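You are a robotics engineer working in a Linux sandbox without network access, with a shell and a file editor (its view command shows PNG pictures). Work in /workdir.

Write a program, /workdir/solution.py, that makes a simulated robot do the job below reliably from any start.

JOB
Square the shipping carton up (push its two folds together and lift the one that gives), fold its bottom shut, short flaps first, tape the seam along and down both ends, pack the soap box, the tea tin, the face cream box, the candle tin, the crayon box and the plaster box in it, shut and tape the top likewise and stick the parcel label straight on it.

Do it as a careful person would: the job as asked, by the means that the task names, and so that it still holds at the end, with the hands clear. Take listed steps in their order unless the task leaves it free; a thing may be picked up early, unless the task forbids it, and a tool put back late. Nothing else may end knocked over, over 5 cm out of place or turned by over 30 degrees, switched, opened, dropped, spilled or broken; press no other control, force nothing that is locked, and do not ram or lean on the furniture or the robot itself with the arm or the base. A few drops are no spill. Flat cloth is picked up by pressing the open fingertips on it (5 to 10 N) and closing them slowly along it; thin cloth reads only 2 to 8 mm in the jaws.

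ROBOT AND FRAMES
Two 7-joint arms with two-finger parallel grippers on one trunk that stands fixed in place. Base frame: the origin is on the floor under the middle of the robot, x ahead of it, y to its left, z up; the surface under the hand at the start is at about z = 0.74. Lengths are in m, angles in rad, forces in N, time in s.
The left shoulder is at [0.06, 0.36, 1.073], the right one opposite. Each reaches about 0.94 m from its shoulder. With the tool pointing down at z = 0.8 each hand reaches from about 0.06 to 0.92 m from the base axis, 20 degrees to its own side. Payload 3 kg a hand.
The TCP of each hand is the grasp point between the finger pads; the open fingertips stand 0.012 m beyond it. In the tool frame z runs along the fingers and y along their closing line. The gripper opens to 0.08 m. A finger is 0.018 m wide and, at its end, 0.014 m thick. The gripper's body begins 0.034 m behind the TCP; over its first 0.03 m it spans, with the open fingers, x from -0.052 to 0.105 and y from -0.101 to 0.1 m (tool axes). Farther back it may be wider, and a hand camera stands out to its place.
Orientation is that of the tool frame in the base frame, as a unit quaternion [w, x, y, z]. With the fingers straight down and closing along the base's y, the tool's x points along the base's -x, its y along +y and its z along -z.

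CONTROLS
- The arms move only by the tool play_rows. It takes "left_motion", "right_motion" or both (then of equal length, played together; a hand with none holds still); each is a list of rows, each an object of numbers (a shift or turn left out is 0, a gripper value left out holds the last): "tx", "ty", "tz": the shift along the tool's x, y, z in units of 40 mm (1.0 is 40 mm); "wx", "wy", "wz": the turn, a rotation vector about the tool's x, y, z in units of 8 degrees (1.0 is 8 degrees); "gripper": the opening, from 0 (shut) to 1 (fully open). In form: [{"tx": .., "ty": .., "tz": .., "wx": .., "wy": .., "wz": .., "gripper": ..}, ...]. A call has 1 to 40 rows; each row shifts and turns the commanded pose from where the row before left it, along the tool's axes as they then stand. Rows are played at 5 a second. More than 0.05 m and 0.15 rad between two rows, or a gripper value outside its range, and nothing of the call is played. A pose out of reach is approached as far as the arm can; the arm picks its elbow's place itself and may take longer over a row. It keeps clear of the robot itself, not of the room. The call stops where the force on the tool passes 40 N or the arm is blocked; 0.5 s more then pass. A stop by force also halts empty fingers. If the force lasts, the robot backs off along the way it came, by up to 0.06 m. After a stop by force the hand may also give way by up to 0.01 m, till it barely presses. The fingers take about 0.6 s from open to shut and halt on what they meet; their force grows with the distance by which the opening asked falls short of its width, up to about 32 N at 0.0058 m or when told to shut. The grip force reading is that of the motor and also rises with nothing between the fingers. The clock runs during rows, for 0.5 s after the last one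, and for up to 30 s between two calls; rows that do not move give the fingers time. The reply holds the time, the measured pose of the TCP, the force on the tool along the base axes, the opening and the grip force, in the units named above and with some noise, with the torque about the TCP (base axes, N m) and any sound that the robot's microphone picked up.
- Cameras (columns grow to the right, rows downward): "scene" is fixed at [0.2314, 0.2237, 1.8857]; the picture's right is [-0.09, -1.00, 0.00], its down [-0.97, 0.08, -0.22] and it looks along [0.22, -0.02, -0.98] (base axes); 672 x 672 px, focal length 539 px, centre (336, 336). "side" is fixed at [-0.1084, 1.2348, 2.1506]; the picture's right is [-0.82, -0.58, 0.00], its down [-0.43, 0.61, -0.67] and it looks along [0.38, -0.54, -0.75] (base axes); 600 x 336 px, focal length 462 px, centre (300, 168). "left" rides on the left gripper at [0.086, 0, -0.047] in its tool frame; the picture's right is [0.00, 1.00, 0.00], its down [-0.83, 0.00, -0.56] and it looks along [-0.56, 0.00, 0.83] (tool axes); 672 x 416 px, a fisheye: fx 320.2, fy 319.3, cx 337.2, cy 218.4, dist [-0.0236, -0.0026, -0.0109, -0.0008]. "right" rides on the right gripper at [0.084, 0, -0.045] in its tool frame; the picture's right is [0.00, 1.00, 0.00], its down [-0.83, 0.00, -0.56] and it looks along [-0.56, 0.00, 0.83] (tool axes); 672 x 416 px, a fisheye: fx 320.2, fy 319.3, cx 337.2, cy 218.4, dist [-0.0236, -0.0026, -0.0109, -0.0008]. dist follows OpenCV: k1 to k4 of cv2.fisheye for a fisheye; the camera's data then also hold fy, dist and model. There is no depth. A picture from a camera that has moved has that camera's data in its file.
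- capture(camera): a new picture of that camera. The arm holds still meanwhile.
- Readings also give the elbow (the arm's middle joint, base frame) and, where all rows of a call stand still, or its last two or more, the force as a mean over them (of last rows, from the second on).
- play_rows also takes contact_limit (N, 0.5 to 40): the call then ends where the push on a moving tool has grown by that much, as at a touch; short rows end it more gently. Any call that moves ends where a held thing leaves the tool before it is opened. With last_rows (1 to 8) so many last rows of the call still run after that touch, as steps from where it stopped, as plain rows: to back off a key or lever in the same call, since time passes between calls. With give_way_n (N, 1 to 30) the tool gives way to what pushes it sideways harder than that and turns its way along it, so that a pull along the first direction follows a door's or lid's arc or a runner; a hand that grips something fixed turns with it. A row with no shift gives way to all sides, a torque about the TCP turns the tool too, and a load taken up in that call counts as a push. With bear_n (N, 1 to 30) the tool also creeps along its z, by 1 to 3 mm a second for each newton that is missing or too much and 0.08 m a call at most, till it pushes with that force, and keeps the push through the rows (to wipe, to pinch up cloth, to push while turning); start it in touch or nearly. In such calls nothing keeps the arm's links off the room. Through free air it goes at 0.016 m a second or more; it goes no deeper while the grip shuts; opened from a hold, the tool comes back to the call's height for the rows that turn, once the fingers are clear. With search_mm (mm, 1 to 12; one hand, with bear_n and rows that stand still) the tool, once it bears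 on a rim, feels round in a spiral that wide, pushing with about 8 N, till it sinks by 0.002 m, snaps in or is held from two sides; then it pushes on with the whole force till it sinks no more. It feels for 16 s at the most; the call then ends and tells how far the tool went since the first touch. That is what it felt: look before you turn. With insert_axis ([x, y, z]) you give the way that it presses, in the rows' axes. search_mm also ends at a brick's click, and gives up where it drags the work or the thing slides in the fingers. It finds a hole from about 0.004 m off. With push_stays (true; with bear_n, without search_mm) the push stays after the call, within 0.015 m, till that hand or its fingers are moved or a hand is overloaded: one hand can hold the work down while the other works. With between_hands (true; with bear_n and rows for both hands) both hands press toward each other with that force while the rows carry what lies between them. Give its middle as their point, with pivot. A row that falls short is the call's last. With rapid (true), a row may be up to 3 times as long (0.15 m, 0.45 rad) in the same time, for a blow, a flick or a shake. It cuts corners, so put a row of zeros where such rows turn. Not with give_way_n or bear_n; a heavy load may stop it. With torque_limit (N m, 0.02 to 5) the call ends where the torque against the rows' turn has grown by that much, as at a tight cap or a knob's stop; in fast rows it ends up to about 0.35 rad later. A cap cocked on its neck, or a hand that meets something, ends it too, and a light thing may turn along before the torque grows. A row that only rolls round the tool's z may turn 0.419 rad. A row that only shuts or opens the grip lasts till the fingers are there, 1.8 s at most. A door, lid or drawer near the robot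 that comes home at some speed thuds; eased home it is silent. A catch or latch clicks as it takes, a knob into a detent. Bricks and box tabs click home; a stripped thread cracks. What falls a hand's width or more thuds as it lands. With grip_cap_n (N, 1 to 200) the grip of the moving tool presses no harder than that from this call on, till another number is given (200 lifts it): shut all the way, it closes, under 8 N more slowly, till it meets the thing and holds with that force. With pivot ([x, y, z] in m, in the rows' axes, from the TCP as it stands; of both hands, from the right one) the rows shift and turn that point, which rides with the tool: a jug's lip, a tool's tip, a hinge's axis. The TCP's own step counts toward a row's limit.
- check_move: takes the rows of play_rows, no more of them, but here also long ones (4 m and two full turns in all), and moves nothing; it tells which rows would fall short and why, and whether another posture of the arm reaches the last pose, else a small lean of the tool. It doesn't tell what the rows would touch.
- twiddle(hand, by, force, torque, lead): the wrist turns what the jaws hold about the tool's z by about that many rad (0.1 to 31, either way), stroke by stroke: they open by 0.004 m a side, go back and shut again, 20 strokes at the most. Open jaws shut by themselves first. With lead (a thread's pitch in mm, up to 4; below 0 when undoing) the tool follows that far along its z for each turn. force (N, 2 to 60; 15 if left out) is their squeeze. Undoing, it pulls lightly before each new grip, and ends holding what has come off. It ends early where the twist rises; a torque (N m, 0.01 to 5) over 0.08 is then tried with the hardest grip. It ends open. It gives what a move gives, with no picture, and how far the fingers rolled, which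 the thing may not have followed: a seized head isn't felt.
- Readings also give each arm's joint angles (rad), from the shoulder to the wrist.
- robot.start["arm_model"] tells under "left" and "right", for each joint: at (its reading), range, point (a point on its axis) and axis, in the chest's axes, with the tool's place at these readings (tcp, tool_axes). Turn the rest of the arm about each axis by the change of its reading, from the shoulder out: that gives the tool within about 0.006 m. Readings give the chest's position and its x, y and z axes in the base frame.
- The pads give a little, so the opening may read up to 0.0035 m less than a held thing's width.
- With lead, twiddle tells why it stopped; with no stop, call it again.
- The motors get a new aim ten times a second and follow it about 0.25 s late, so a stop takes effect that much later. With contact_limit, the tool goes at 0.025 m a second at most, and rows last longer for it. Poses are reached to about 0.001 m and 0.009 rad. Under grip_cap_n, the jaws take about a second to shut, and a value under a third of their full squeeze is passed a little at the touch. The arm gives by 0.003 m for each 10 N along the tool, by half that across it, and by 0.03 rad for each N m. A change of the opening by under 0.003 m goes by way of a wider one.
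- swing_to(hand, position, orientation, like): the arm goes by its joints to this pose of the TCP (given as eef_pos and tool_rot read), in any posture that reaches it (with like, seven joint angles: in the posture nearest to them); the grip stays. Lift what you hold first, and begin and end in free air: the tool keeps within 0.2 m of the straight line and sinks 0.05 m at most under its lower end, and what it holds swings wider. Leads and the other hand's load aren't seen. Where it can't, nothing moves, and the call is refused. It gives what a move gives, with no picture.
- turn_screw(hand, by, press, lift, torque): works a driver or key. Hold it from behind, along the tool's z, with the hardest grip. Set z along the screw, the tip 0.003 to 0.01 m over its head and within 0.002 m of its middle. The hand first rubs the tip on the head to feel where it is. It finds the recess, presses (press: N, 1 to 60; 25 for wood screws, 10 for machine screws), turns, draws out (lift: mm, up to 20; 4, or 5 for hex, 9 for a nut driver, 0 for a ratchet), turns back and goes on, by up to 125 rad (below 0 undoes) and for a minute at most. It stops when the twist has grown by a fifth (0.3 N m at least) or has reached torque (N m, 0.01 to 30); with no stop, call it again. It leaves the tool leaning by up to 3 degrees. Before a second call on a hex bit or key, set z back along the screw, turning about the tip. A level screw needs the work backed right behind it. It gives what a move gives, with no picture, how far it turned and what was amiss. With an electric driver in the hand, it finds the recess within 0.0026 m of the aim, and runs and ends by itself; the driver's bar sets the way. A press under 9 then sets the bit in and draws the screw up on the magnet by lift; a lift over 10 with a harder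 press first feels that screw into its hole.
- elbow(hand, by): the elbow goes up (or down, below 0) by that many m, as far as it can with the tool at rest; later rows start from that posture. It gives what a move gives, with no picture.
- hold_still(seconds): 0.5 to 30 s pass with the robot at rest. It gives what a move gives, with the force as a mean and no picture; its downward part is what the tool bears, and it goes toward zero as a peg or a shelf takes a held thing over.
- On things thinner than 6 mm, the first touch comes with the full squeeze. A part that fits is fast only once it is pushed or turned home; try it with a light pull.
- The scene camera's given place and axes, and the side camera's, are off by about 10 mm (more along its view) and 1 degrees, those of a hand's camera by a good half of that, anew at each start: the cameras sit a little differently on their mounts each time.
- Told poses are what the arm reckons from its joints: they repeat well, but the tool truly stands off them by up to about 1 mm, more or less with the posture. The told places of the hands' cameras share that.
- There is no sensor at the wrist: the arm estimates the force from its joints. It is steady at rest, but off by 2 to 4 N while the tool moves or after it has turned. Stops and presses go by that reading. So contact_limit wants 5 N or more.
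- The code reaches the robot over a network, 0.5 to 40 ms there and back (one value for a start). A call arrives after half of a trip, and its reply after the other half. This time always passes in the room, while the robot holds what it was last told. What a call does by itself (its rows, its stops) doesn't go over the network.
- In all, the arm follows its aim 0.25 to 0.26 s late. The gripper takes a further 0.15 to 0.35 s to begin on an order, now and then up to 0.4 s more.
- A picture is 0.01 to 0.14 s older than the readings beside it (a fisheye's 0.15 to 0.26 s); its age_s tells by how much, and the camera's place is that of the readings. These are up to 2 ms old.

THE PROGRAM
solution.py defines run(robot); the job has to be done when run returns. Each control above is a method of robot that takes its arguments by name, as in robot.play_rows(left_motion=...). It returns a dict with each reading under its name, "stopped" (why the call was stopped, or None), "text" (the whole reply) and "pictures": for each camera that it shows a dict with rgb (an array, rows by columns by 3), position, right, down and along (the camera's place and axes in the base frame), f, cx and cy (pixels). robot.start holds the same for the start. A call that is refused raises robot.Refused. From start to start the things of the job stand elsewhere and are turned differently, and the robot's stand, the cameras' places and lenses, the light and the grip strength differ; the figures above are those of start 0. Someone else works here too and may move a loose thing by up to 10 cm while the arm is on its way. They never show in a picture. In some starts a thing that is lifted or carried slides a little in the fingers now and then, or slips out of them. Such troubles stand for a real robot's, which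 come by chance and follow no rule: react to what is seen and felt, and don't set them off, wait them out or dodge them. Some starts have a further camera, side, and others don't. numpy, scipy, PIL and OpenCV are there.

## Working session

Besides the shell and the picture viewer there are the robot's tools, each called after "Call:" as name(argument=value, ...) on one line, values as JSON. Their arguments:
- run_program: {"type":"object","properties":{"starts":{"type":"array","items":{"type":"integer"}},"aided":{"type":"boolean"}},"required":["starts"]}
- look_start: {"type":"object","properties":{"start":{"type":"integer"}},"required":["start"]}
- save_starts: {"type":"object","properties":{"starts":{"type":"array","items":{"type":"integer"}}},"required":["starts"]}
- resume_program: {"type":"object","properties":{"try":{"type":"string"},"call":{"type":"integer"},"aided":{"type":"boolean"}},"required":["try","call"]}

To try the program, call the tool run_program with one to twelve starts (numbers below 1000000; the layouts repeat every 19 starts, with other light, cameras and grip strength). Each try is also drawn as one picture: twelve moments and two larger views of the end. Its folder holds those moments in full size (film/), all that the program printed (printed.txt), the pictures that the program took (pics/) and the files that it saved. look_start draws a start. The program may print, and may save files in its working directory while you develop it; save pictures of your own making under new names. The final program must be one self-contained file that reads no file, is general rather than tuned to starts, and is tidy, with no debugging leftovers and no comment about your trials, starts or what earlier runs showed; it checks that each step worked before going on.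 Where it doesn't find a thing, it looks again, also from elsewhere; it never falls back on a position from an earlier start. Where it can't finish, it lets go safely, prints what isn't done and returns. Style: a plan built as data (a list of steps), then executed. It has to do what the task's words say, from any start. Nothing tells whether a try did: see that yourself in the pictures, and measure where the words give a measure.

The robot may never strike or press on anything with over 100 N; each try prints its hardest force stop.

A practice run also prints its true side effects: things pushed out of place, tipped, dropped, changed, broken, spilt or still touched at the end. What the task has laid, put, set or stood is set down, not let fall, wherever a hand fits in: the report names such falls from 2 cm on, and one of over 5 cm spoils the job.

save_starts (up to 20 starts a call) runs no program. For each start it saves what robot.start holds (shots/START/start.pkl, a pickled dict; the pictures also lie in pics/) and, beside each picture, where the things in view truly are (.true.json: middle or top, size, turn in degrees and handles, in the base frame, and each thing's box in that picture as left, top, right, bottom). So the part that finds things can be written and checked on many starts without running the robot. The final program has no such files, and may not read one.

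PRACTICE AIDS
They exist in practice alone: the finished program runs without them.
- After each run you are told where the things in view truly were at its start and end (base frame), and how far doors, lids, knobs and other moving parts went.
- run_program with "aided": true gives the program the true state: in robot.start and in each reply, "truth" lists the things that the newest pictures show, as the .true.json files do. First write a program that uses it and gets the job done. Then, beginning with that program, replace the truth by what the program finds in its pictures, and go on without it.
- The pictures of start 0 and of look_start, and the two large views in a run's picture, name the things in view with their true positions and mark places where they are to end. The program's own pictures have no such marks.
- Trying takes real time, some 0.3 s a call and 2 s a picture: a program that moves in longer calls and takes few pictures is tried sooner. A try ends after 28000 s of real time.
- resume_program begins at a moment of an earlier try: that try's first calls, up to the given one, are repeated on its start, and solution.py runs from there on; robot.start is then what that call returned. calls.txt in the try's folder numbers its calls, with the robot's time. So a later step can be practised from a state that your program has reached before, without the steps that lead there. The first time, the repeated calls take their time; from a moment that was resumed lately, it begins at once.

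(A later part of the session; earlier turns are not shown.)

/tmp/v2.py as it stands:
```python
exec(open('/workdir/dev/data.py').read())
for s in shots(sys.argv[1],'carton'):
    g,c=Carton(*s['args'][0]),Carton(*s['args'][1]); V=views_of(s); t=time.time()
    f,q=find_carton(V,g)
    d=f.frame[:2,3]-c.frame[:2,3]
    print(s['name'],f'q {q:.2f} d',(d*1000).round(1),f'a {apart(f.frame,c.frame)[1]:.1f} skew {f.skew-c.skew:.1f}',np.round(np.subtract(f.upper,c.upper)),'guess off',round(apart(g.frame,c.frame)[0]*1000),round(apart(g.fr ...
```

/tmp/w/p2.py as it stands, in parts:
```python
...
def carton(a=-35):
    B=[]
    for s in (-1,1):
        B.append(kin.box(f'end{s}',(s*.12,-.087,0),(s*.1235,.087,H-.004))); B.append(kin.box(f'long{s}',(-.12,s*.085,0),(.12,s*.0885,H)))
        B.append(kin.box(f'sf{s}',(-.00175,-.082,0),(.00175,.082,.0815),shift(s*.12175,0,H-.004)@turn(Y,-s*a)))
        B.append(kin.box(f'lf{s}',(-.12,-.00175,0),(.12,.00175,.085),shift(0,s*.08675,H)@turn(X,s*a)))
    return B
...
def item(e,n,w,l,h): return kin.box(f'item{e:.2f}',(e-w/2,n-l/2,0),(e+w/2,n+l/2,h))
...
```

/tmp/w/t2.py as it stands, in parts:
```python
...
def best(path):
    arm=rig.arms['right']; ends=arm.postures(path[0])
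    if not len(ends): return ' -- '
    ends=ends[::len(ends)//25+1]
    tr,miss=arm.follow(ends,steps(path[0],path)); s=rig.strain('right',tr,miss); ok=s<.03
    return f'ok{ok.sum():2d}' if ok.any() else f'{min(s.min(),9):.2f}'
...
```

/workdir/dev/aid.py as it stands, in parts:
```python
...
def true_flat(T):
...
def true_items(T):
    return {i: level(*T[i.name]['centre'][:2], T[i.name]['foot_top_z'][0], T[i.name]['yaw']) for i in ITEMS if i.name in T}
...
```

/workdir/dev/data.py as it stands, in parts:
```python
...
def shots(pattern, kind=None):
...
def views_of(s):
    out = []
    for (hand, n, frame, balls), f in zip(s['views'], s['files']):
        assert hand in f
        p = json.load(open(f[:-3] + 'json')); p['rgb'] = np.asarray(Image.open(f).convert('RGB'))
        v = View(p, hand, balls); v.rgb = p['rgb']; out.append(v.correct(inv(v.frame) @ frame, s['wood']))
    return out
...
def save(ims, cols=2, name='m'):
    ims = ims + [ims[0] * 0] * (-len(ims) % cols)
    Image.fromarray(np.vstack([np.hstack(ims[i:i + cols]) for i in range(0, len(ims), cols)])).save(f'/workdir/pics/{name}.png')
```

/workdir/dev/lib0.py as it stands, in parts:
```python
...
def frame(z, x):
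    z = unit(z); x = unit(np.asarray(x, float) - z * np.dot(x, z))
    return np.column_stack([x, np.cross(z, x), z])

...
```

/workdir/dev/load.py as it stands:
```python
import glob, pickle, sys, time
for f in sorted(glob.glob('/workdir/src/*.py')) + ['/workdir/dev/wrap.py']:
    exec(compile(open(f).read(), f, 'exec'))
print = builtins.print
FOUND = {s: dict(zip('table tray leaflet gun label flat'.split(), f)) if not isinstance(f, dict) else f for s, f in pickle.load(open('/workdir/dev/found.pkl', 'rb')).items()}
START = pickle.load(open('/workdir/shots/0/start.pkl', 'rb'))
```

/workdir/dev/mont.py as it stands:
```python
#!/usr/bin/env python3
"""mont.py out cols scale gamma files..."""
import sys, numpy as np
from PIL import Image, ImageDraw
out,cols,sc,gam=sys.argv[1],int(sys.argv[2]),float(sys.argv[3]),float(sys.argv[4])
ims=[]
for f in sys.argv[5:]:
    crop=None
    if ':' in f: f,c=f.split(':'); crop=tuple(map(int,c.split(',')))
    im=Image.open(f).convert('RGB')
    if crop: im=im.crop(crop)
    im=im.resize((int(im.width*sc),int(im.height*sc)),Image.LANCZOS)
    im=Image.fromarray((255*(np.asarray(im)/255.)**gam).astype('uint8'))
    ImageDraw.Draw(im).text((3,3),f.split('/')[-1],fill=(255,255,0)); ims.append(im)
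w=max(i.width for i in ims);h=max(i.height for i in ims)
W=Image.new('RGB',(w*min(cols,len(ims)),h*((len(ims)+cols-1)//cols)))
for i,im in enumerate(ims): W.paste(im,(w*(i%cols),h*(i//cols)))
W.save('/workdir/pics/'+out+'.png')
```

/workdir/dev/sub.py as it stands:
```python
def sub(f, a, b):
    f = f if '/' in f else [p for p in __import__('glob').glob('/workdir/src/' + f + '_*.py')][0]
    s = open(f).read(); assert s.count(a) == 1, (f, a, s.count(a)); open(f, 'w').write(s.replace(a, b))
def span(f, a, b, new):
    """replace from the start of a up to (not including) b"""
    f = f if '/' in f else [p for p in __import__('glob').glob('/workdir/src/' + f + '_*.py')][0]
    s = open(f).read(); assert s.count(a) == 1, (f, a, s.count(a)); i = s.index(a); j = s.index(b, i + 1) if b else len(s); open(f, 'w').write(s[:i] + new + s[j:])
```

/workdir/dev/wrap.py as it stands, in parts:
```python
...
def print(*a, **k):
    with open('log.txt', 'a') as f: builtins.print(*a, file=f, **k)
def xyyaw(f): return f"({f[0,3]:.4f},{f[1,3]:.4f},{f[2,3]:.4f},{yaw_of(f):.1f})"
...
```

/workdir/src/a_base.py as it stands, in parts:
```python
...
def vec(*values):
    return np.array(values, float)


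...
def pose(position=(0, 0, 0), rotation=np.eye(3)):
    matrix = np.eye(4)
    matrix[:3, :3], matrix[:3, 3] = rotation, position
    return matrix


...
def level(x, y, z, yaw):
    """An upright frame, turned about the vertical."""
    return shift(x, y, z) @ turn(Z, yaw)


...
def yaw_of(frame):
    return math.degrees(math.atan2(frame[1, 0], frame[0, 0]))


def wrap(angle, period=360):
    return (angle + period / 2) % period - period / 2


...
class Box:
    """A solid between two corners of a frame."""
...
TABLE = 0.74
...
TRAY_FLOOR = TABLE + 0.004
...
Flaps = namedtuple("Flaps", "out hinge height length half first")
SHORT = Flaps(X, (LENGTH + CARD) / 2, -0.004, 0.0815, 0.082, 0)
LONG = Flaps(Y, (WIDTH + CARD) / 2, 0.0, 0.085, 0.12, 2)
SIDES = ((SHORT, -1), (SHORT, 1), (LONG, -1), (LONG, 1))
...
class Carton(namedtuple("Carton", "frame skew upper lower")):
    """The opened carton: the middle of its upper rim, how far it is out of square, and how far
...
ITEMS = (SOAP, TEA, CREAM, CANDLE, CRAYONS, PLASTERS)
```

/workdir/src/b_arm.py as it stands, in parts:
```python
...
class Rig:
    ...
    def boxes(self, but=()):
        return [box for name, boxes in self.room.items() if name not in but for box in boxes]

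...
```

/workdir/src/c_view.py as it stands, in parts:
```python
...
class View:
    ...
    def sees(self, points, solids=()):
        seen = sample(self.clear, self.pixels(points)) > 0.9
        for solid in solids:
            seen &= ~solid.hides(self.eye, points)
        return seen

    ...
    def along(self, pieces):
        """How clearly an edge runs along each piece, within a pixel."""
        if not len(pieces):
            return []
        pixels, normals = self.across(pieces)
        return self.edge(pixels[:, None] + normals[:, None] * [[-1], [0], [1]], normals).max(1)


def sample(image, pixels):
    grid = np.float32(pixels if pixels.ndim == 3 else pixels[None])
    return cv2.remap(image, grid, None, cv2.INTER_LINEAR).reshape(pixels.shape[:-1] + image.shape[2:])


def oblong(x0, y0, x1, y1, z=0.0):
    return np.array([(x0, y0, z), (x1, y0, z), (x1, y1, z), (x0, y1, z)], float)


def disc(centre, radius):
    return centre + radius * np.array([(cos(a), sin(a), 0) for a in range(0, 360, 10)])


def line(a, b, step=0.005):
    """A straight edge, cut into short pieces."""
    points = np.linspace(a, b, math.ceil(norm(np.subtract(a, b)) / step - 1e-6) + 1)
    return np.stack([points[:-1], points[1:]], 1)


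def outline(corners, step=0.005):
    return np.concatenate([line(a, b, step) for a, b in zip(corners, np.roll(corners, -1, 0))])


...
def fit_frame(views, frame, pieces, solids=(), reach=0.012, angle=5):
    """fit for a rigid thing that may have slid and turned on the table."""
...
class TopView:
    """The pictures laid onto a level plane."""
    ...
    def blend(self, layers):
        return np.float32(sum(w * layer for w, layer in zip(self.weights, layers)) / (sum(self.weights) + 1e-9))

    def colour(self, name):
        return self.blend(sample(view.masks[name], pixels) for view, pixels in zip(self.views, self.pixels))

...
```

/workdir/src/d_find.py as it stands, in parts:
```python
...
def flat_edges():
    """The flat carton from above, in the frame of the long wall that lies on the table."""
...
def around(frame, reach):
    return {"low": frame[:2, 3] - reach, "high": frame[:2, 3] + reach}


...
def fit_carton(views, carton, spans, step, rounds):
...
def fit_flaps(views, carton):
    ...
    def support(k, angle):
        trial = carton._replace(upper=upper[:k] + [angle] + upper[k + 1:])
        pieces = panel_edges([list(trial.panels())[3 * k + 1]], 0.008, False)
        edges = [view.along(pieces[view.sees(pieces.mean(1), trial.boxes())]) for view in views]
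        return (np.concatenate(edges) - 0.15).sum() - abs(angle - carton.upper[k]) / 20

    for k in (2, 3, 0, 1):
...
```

View /workdir/pics/m.png

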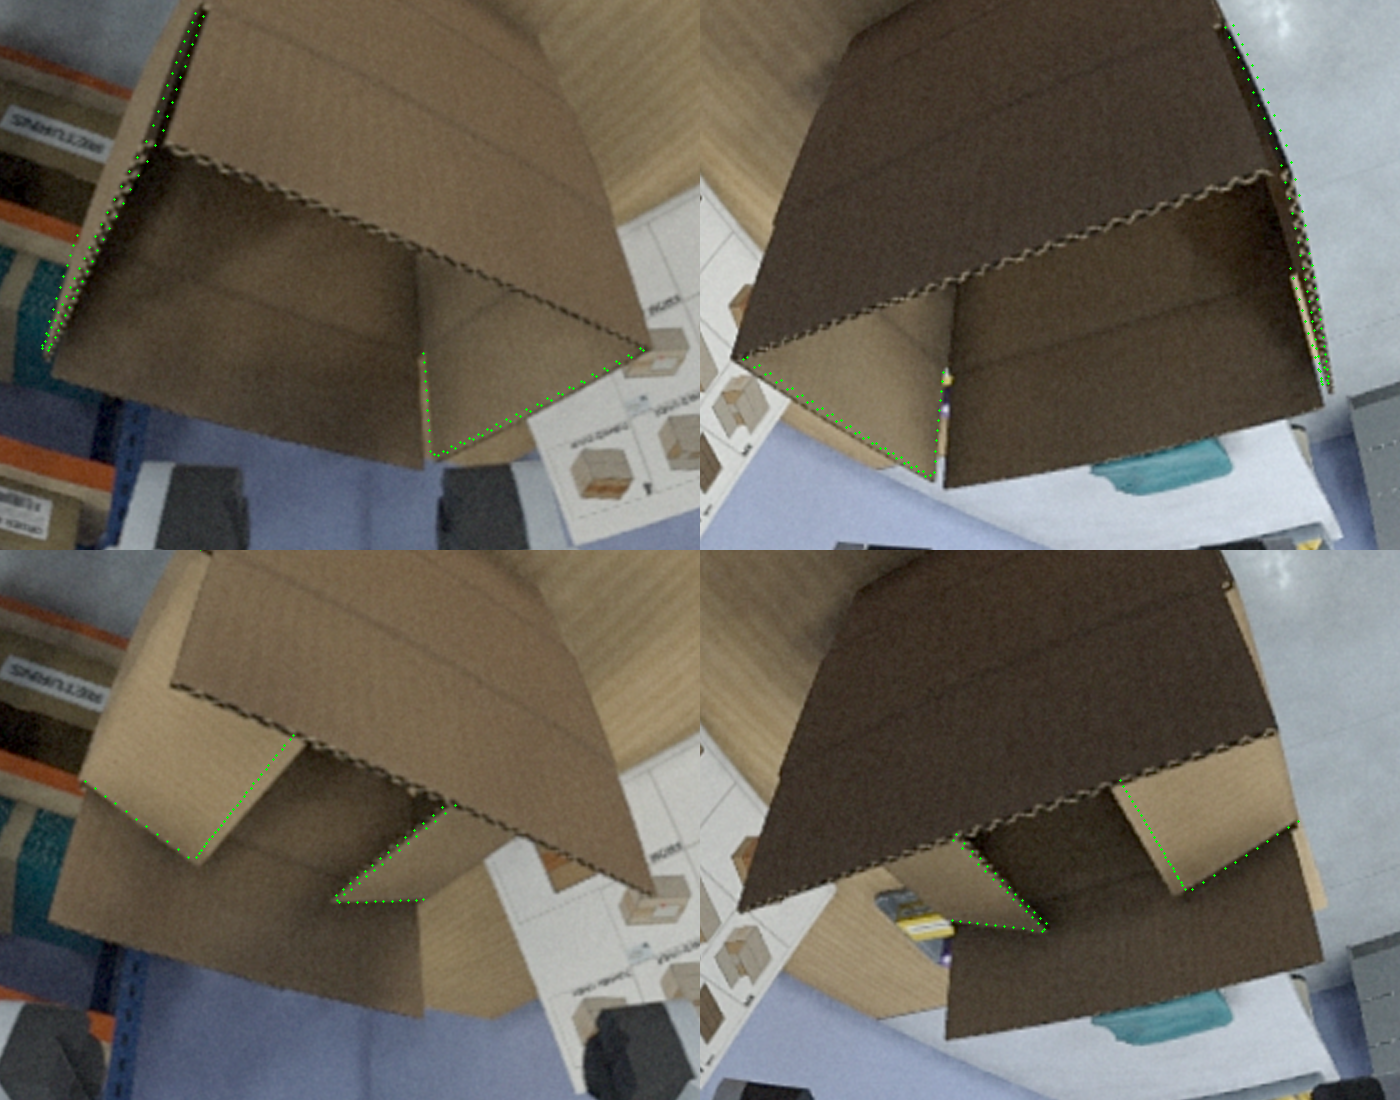

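```bash
cd /workdir && cat > /tmp/v5.py <<'E'
exec(open('/workdir/dev/data.py').read())
D=[]
for s in list(shots('046_start[08]','carton'))+list(shots('048*','carton'))+list(shots('036_start3','carton')):
    c=Carton(*s['args'][1])
    if c.frame[2,2]<.5 or len(s['views'])<2 or min(c.upper[2:])>80: continue
    D.append((views_of(s),c))
F=[(views_of(s),true_flat(s['truth'])) for s in shots('046*','flat')]
print(len(D),len(F))
S0,L0=SHORT,LONG
def q(S,L):
    global SHORT,LONG,SIDES
    SHORT,LONG=S,L; SIDES=((SHORT, -1), (SHORT, 1), (LONG, -1), (LONG, 1))
    return np.mean([fit_carton(V,c,(.003,.003,1),.008,(1,.3))[1] for V,c in D]).round(3), np.mean([fit_frame(V,f,flat_edges(),reach=.005,angle=1.5)[1] for V,f in F]).round(3)
for l in (.0815,.083,.085,.087,.089): print('sl',l,q(S0._replace(length=l),L0))
S0=S0._replace(length=.085)
for l in (.080,.082,.084): print('sh',l,q(S0._replace(half=l),L0))
for l in (.083,.085,.087): print('ll',l,q(S0,L0._replace(length=l)))
for l in (.118,.12,.122): print('lh',l,q(S0,L0._replace(half=l)))
E
python3 /tmp/v5.py
```

```text
20 6
sl 0.0815 (np.float64(0.52), np.float64(0.357))
sl 0.083 (np.float64(0.545), np.float64(0.361))
sl 0.085 (np.float64(0.572), np.float64(0.371))
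sl 0.087 (np.float64(0.572), np.float64(0.381))
sl 0.089 (np.float64(0.54), np.float64(0.378))
sh 0.08 (np.float64(0.562), np.float64(0.371))
sh 0.082 (np.float64(0.572), np.float64(0.371))
sh 0.084 (np.float64(0.558), np.float64(0.371))
ll 0.083 (np.float64(0.535), np.float64(0.368))
ll 0.085 (np.float64(0.572), np.float64(0.371))
ll 0.087 (np.float64(0.572), np.float64(0.378))
lh 0.118 (np.float64(0.594), np.float64(0.371))
lh 0.12 (np.float64(0.572), np.float64(0.371))
lh 0.122 (np.float64(0.559), np.float64(0.371))
```

```bash
cd /workdir && grep -h "^       truth" runs/046_start{0,8,12}/log.txt | cut -c1-60 | head -20; grep -n "LONG.length\|flaps.length\|SHORT.length" src/*.py
```

```text
       truth (0.4035,0.2185,0.8286,-96.7) tilt [0.1 0.1] ske
       truth (0.4510,0.1780,0.9275,90.1) tilt [0. 0.] skew 0
       truth (0.4015,0.1757,0.9275,11.2) tilt [0. 0.] skew 3
       truth (0.4018,0.1758,0.9272,10.3) tilt [0. 0.] skew 2
       truth (0.4011,0.1750,0.9270,13.5) tilt [0.  0.1] skew
       truth (0.4674,0.1273,0.8286,-95.1) tilt [0.  0.1] ske
       truth (0.4630,0.1530,0.9275,90.5) tilt [0. 0.] skew 2
       truth (0.4360,0.1492,0.9275,6.9) tilt [0.  0.1] skew 
       truth (0.4355,0.1490,0.9273,6.3) tilt [0. 0.] skew 2.
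       truth (0.4347,0.1515,0.9270,7.4) tilt [0.  0.1] skew 
       truth (0.5016,0.1501,0.8285,-94.9) tilt [0.  0.1] ske
       truth (0.5116,0.0890,0.9275,90.5) tilt [0. 0.] skew 1
       truth (0.5093,0.0855,0.9275,-1.6) tilt [0. 0.] skew 2
       truth (0.5085,0.0856,0.9273,-2.2) tilt [0. 0.] skew 2
       truth (0.5088,0.0875,0.9270,-1.6) tilt [0.  0.1] skew
       truth (0.5111,0.0900,0.9270,-1.0) tilt [0. 0.] skew 2
       truth (0.4697,0.0894,0.8633,-89.9) tilt [0.  2.5] ske
       truth (0.5259,0.0890,0.8436,-1.5) tilt [0. 0.] skew -
       truth (0.5089,0.0889,0.8436,-2.0) tilt [0. 0.] skew -
       truth (0.5077,0.0889,0.8436,-2.4) tilt [0.  0.1] skew
src/a_base.py:153:UPTURNED_RIM = TABLE + LONG.length + HEIGHT
src/a_base.py:169:            yield wall @ turn(X, -upper), flaps.half, flaps.length
src/a_base.py:170:            yield foot @ turn(X, lower - 180), flaps.half, flaps.length
src/d_find.py:67:        edge = crease + flaps.length
src/g_poses.py:55:    return flap_point(flaps, side, angle, flaps.length, CARD / 2) - (flaps.length - radius) * Z
src/h_job.py:182:        half, height = LENGTH / 2 + CARD, LONG.length + HEIGHT / 2 + 0.001
```

```bash
cd /workdir && python3 - <<'E'
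exec(open('/workdir/dev/sub.py').read())
sub('a','-0.004, 0.0815, 0.082, 0)','-0.004, 0.0855, 0.082, 0)')
sub('a','0.0, 0.085, 0.12, 2)','0.0, 0.0855, 0.118, 2)')
sub('d','''        edges = [view.along(pieces[view.sees(pieces.mean(1), trial.boxes())]) for view in views]
        return (np.concatenate(edges) - 0.15).sum() - abs(angle - carton.upper[k]) / 20
''','''        edges = np.concatenate([view.along(pieces[view.sees(pieces.mean(1), trial.boxes())]) for view in views])
        return (edges.sum() + 4) / (len(edges) + 20) - min(abs(angle - carton.upper[k]) / 200, 0.17)
''')
E
P=runs/048_start12/pics; python3 dev/mont.py m 2 1 0.7 $P/204_left.png $P/205_right.png $P/273_left.png $P/274_right.png $P/310_left.png $P/311_right.png
export OMP_NUM_THREADS=1; python3 /tmp/v2.py '046_start*' > /tmp/w/o1 & python3 /tmp/v2.py '04[89]*';  python3 /tmp/v2.py '036_start3'; wait; cat /tmp/w/o1
```

```text
048_12:0 step 12 q 0.65 d [ 0.4 -0.2] a 0.1 skew -0.2 [ 1. -1.  1. -1.] guess off 1 1 1.2s
048_12:1 step 13 q 0.60 d [ 0.6 -0. ] a 0.5 skew -0.7 [ 1. -1.  2. -2.] guess off 1 0 1.3s
048_12:8 step 20 q 0.55 d [ 0.1 -0.3] a 0.1 skew 0.8 [-2. -2.  1. -0.] guess off 0 1 1.3s
048_12:9 step 21 q 0.57 d [ 1.5 -0.9] a 0.0 skew 0.5 [0. 0. 0. 0.] guess off 1 0 1.2s
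048_12:10 step 22 q 0.62 d [0.5 0.3] a 0.2 skew -0.1 [-0. -1.  0.  0.] guess off 8 1 1.2s
048_12:11 step 23 q 0.67 d [ 0.9 -0.4] a 0.2 skew 0.2 [ 0. 25. -0. -0.] guess off 1 0 1.1s
036_3:3 step 2 q 0.56 d [0.1 2.5] a 0.5 skew -1.1 [0. 0. 0. 0.] guess off 4 0 0.5s
036_3:4 step 3 q 0.58 d [-0.3  2.8] a 0.1 skew 0.6 [ 0.  0.  0. -0.] guess off 1 0 1.2s
036_3:5 step 4 q 0.62 d [0.2 3.4] a 0.4 skew -0.4 [ 0. -2.  1. -0.] guess off 4 0 1.2s
036_3:6 step 5 q 0.62 d [0.1 3.3] a 0.1 skew -0.0 [-1. -0.  1.  1.] guess off 2 0 1.2s
036_3:7 step 6 q 0.51 d [-0.9  2. ] a 1.2 skew 1.2 [  0. -48.   1.   2.] guess off 25 1 1.1s
036_3:9 step 9 q 0.20 d [  65.4 -284.6] a 34.2 skew -6.6 [-92.   0.  48.  46.] guess off 196 28 1.1s
036_3:10 step 10 q 0.57 d [-0.4  2.7] a 0.4 skew -0.6 [0. 1. 0. 0.] guess off 1 1 0.5s
036_3:11 step 10 q 0.27 d [-1.7 68.6] a 38.1 skew 0.9 [ 0. -1. -5. -1.] guess off 95 38 1.1s
036_3:12 step 11 q 0.23 d [-24.3 156.5] a 30.2 skew -0.2 [ 2.  3. 71. 19.] guess off 82 32 1.2s
036_3:13 step 11 q 0.21 d [-26.  -20.3] a 36.2 skew -0.1 [ 0. -1.  1. -1.] guess off 71 37 1.2s
036_3:14 step 11 q 0.18 d [-23.9 127.3] a 36.2 skew 1.0 [ 0. -1.  1. -5.] guess off 71 37 1.2s
036_3:15 step 11 q 0.23 d [-26.4 -16.7] a 36.2 skew -3.5 [  0.   1. -15.  -1.] guess off 71 37 1.2s
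046_0:3 step 2 q 0.62 d [ 0.3 -0.4] a 0.1 skew -0.4 [0. 0. 0. 0.] guess off 9 0 0.5s
046_0:4 step 3 q 0.59 d [ 0.2 -1.2] a 0.4 skew -0.6 [ 2. -2.  0. -0.] guess off 1 0 1.2s
046_0:5 step 4 q 0.61 d [-0.6  0.1] a 0.3 skew -0.4 [ 0. -2.  1. -0.] guess off 6 0 1.1s
046_0:6 step 5 q 0.65 d [-0.6 -1.3] a 0.1 skew -0.1 [-1.  0.  1.  1.] guess off 0 1 1.2s
046_0:7 step 6 q 0.62 d [-0.2 -0. ] a 0.5 skew -0.5 [-2.  0. -0. -2.] guess off 1 3 1.1s
046_12:3 step 2 q 0.58 d [ 0.2 -0.6] a 0.2 skew 0.4 [0. 0. 0. 0.] guess off 3 0 0.5s
046_12:4 step 3 q 0.59 d [ 1.1 -0.5] a 0.2 skew -0.7 [ 2.  0.  0. -0.] guess off 2 0 1.2s
046_12:5 step 4 q 0.64 d [ 0.7 -1. ] a 0.4 skew 0.4 [ 0.  0.  1. -0.] guess off 4 0 1.2s
046_12:6 step 5 q 0.63 d [0.3 1.1] a 0.2 skew -0.1 [ 0. -0.  1. -0.] guess off 1 1 1.2s
046_12:7 step 6 q 0.66 d [1.1 0.7] a 0.1 skew -0.2 [ 0.  0. -0. -0.] guess off 2 1 1.1s
046_12:9 step 9 q 0.55 d [-2.   1.8] a 0.0 skew -2.4 [  0.   0. -14. -12.] guess off 3 1 1.2s
046_12:10 step 10 q 0.41 d [1. 3.] a 2.5 skew -4.2 [0. 0. 0. 0.] guess off 1 2 0.5s
046_12:11 step 10 q 0.62 d [-2.4 -1. ] a 0.2 skew 0.8 [ 0. -1.  1. -1.] guess off 2 1 1.2s
046_12:12 step 11 q 0.61 d [1.3 0.2] a 0.3 skew 0.1 [ 0. -1.  1.  1.] guess off 0 0 1.2s
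046_12:13 step 12 q 0.64 d [1.  0.3] a 0.1 skew -0.1 [ 0. -0.  1.  1.] guess off 1 0 1.2s
046_12:14 step 13 q 0.56 d [1.5 0.3] a 0.1 skew 0.4 [ 0. -0.  0.  1.] guess off 0 0 1.3s
046_8:3 step 2 q 0.63 d [-0.6  1.5] a 0.1 skew -0.6 [0. 0. 0. 0.] guess off 7 0 0.5s
046_8:4 step 3 q 0.60 d [0.  2.5] a 0.2 skew 0.0 [ 0.  0.  0. -0.] guess off 1 1 1.1s
046_8:5 step 4 q 0.67 d [0.  2.2] a 0.3 skew -0.2 [ 0. -2.  1. -0.] guess off 5 0 1.2s
046_8:6 step 5 q 0.68 d [-0.7  2.5] a 0.3 skew -0.5 [ 0. -1. -1.  1.] guess off 1 1 1.2s
046_8:7 step 6 q 0.67 d [-0.6  1.7] a 0.2 skew 0.2 [ 0.  0. -2. -0.] guess off 3 1 1.1s
```

View /workdir/pics/m.png

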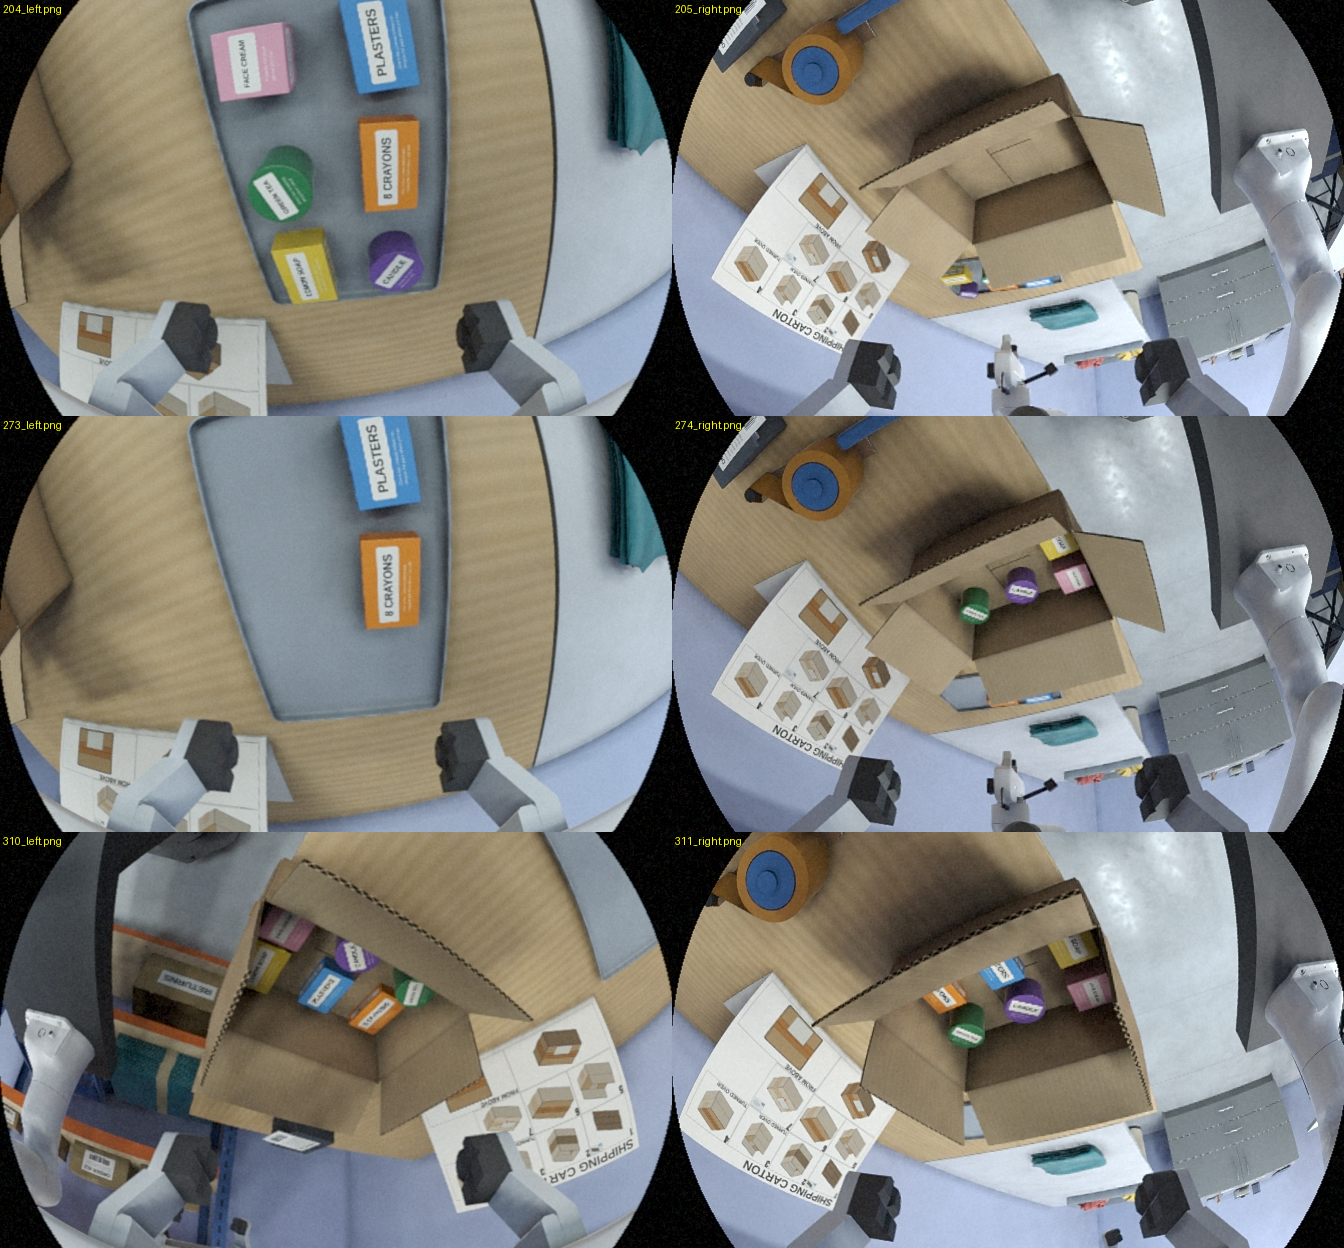

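```bash
cd /workdir && cat >> src/d_find.py <<'E'


def item_edges(item):
    a, b, height = vec(*item.size) * (0.5, 0.5, 1)
    foot = disc(vec(0, 0, 0), a) if item.round else oblong(-a, -b, a, b)
    uprights = [line(corner, corner + height * Z) for corner in foot if not item.round]
    return np.concatenate([outline(foot), outline(foot + height * Z), *uprights])


def find_item(views, item, floor, **area):
    """The middle of the item's foot: the patch of its colour that its edges fit best."""
    length, width, height = item.size
    top = TopView(views, floor + height / 2, cell=0.002, **area)
    mask = cv2.morphologyEx(np.uint8(top.colour(item.colour) > 0.5), cv2.MORPH_CLOSE, np.ones((3, 3)))
    solid = Box(pose(), vec(-length, -width, 0) * (0.5 - 0.1 * item.round), vec(length, width, 0) * (0.5 - 0.1 * item.round) + height * Z)
    fits = [(None, 0.4)]
    for contour in cv2.findContours(mask, cv2.RETR_EXTERNAL, cv2.CHAIN_APPROX_SIMPLE)[0]:
        hull = cv2.moments(cv2.convexHull(contour))
        if 0.45 < hull["m00"] * top.cell ** 2 / (length * width) < 3.5:
            x, y = area["low"] + vec(hull["m10"], hull["m01"]) / hull["m00"] * top.cell
            for yaw in [0] if item.round else range(0, 90 if length == width else 180, 18):
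                fits.append(fit_frame(views, level(x, y, floor, yaw), item_edges(item), [solid], 0.01, 10))
    return max(fits, key=lambda found: found[1])
E
cat > /tmp/v6.py <<'E'
exec(open('/workdir/dev/data.py').read())
for s in shots(sys.argv[1],'items'):
    V=views_of(s); T=true_items(s['truth']); t=time.time(); out=[]
    for i in ITEMS:
        f,q=find_item(V,i,TRAY_FLOOR,**around(s['args'][0],.3))
        out.append(f'{i.name[:3]} '+('-' if f is None else '?' if i not in T else f"{q:.2f} {((f-T[i])[:2,3]*1000).round()} {'' if i.round else round(wrap(yaw_of(f)-yaw_of(T[i]),90))}"))
    print(s['name'][:9],len(V),*out,f'{time.time()-t:.1f}s',flush=True)
E
export OMP_NUM_THREADS=1; python3 /tmp/v6.py '046_start*' > /tmp/w/o1 & python3 /tmp/v6.py '04[89]*';  python3 /tmp/v6.py '036*'; wait; cat /tmp/w/o1
```

```text
048_12:2  1 soa 0.66 [-1.  0.] 1 tea 0.70 [-0.  1.]  fac 0.74 [0. 1.] 0 can 0.61 [-1.  1.]  cra 0.78 [-1.  0.] 0 pla 0.81 [-0.  0.] 0 0.5s
048_12:3  1 soa - tea 0.68 [-0.  1.]  fac 0.74 [0. 1.] 0 can 0.61 [-1.  1.]  cra 0.79 [-1.  1.] 1 pla 0.81 [-0.  0.] 0 0.4s
048_12:4  1 soa - tea - fac 0.73 [0. 0.] 0 can 0.59 [-1.  1.]  cra 0.78 [-1.  0.] 1 pla 0.81 [0. 0.] 0 0.4s
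048_12:5  1 soa - tea - fac - can 0.62 [-1.  1.]  cra 0.79 [-1.  0.] 0 pla 0.80 [-0.  0.] 0 0.3s
048_12:6  1 soa - tea - fac - can - cra 0.78 [-1.  0.] 1 pla 0.80 [-0.  0.] 0 0.3s
048_12:7  1 soa - tea - fac - can - cra - pla 0.81 [-0.  1.] 0 0.2s
036_0:0 s 10 soa 0.66 [-1.  0.] 0 tea 0.63 [-1.  1.]  fac 0.54 [-1. -1.] 0 can 0.65 [-2.  1.]  cra 0.69 [-1. -0.] 0 pla 0.65 [-1. -1.] -1 2.6s
036_12:0  10 soa 0.59 [-0. -1.] -1 tea 0.64 [-0. -1.]  fac 0.63 [-0. -0.] 0 can 0.61 [-0.  1.]  cra 0.65 [-0. -1.] 0 pla 0.61 [-0. -1.] 0 3.0s
036_18:0  10 soa 0.68 [ 2. -0.] -1 tea 0.66 [ 2. -0.]  fac 0.61 [ 2. -0.] -1 can 0.64 [1. 0.]  cra 0.63 [ 2. -0.] -1 pla 0.57 [2. 0.] 0 2.8s
036_3:0 s 10 soa 0.66 [-0.  2.] 1 tea 0.65 [-0.  2.]  fac 0.55 [-1.  1.] 0 can 0.65 [1. 2.]  cra 0.57 [-0.  2.] 0 pla 0.56 [-1.  1.] -1 3.2s
046_0:0 s 10 soa 0.65 [-1.  1.] 0 tea 0.65 [-1.  2.]  fac 0.53 [-1. -0.] 0 can 0.65 [-1.  1.]  cra 0.68 [-1. -0.] 0 pla 0.64 [0. 0.] -1 2.7s
046_12:0  10 soa 0.56 [-1. -0.] 0 tea 0.61 [-0.  2.]  fac 0.64 [-0.  0.] 0 can 0.62 [-1.  2.]  cra 0.65 [-1.  0.] 0 pla 0.63 [-1.  0.] 0 3.1s
046_12:15 1 soa 0.67 [-2.  0.] 0 tea 0.67 [-1.  1.]  fac 0.74 [0. 1.] 0 can 0.59 [-1.  1.]  cra 0.78 [-0.  1.] 1 pla 0.81 [0. 1.] 0 0.5s
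046_2:0 s 10 soa - tea - fac 0.59 [-2. -0.] 0 can - cra - pla 0.60 [-2.  0.] 0 1.5s
046_8:0 s 10 soa 0.68 [-1.  1.] -1 tea 0.64 [-1.  1.]  fac 0.61 [-1.  2.] -1 can 0.63 [-1.  2.]  cra 0.71 [-0.  1.] 0 pla 0.64 [0. 1.] -1 3.4s
```

```bash
cd /workdir && cat > /tmp/v7.py <<'E'
exec(open('/workdir/dev/data.py').read())
for s in shots('046_start2','items'):
    V=views_of(s); T=true_items(s['truth']); print(xyyaw(s['args'][0]), [xyyaw(p) for p in T.values()])
    top=TopView(V,TABLE+.02,cell=.002); im=np.stack([top.blend(sample(np.float32(v.rgb[...,k]),p) for v,p in zip(V,top.pixels)) for k in range(3)],-1)
    im=np.uint8(255*(im/255)**.7)
    pal=dict(wood=(150,110,60),grey=(128,128,128),yellow=(255,255,0),green=(0,200,0),pink=(255,150,200),purple=(130,0,200),orange=(255,120,0),blue=(0,80,255))
    cl=np.uint8(sum(top.colour(n)[...,None]*np.array(c) for n,c in pal.items()))
    save([im,cl])
E
python3 /tmp/v7.py; tail -8 runs/046_start2/log.txt | cut -c1-200
```

```text
(0.7040,0.6580,0.7450,96.0) ['(0.4830,0.2340,0.7440,100.0)', '(0.4710,0.3330,0.7440,117.0)', '(0.4600,0.4320,0.7440,93.0)', '(0.5680,0.2440,0.7440,62.0)', '(0.5570,0.3430,0.7440,95.0)', '(0.5450,0.4420,0.7440,101.0)']
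  File "solution.py", line 1146, in survey
    "items": item_boxes(find_items(views, self.tray))}
                        ~~~~~~~~~~^^^^^^^^^^^^^^^^^^
  File "solution.py", line 1646, in find_items
    print('ITEMS', *[i.name[:4] + xyyaw(p if norm(p[:2, 3] - tray[:2, 3]) < .16 else inv(JOB.carton.frame) @ p) + f"t{SPY.truth[i.name]['tilt']}" for i, p in f.items()]); return f
                                                                                         ^^^^^^^^^^^^^^^^
AttributeError: 'NoneType' object has no attribute 'frame'
```

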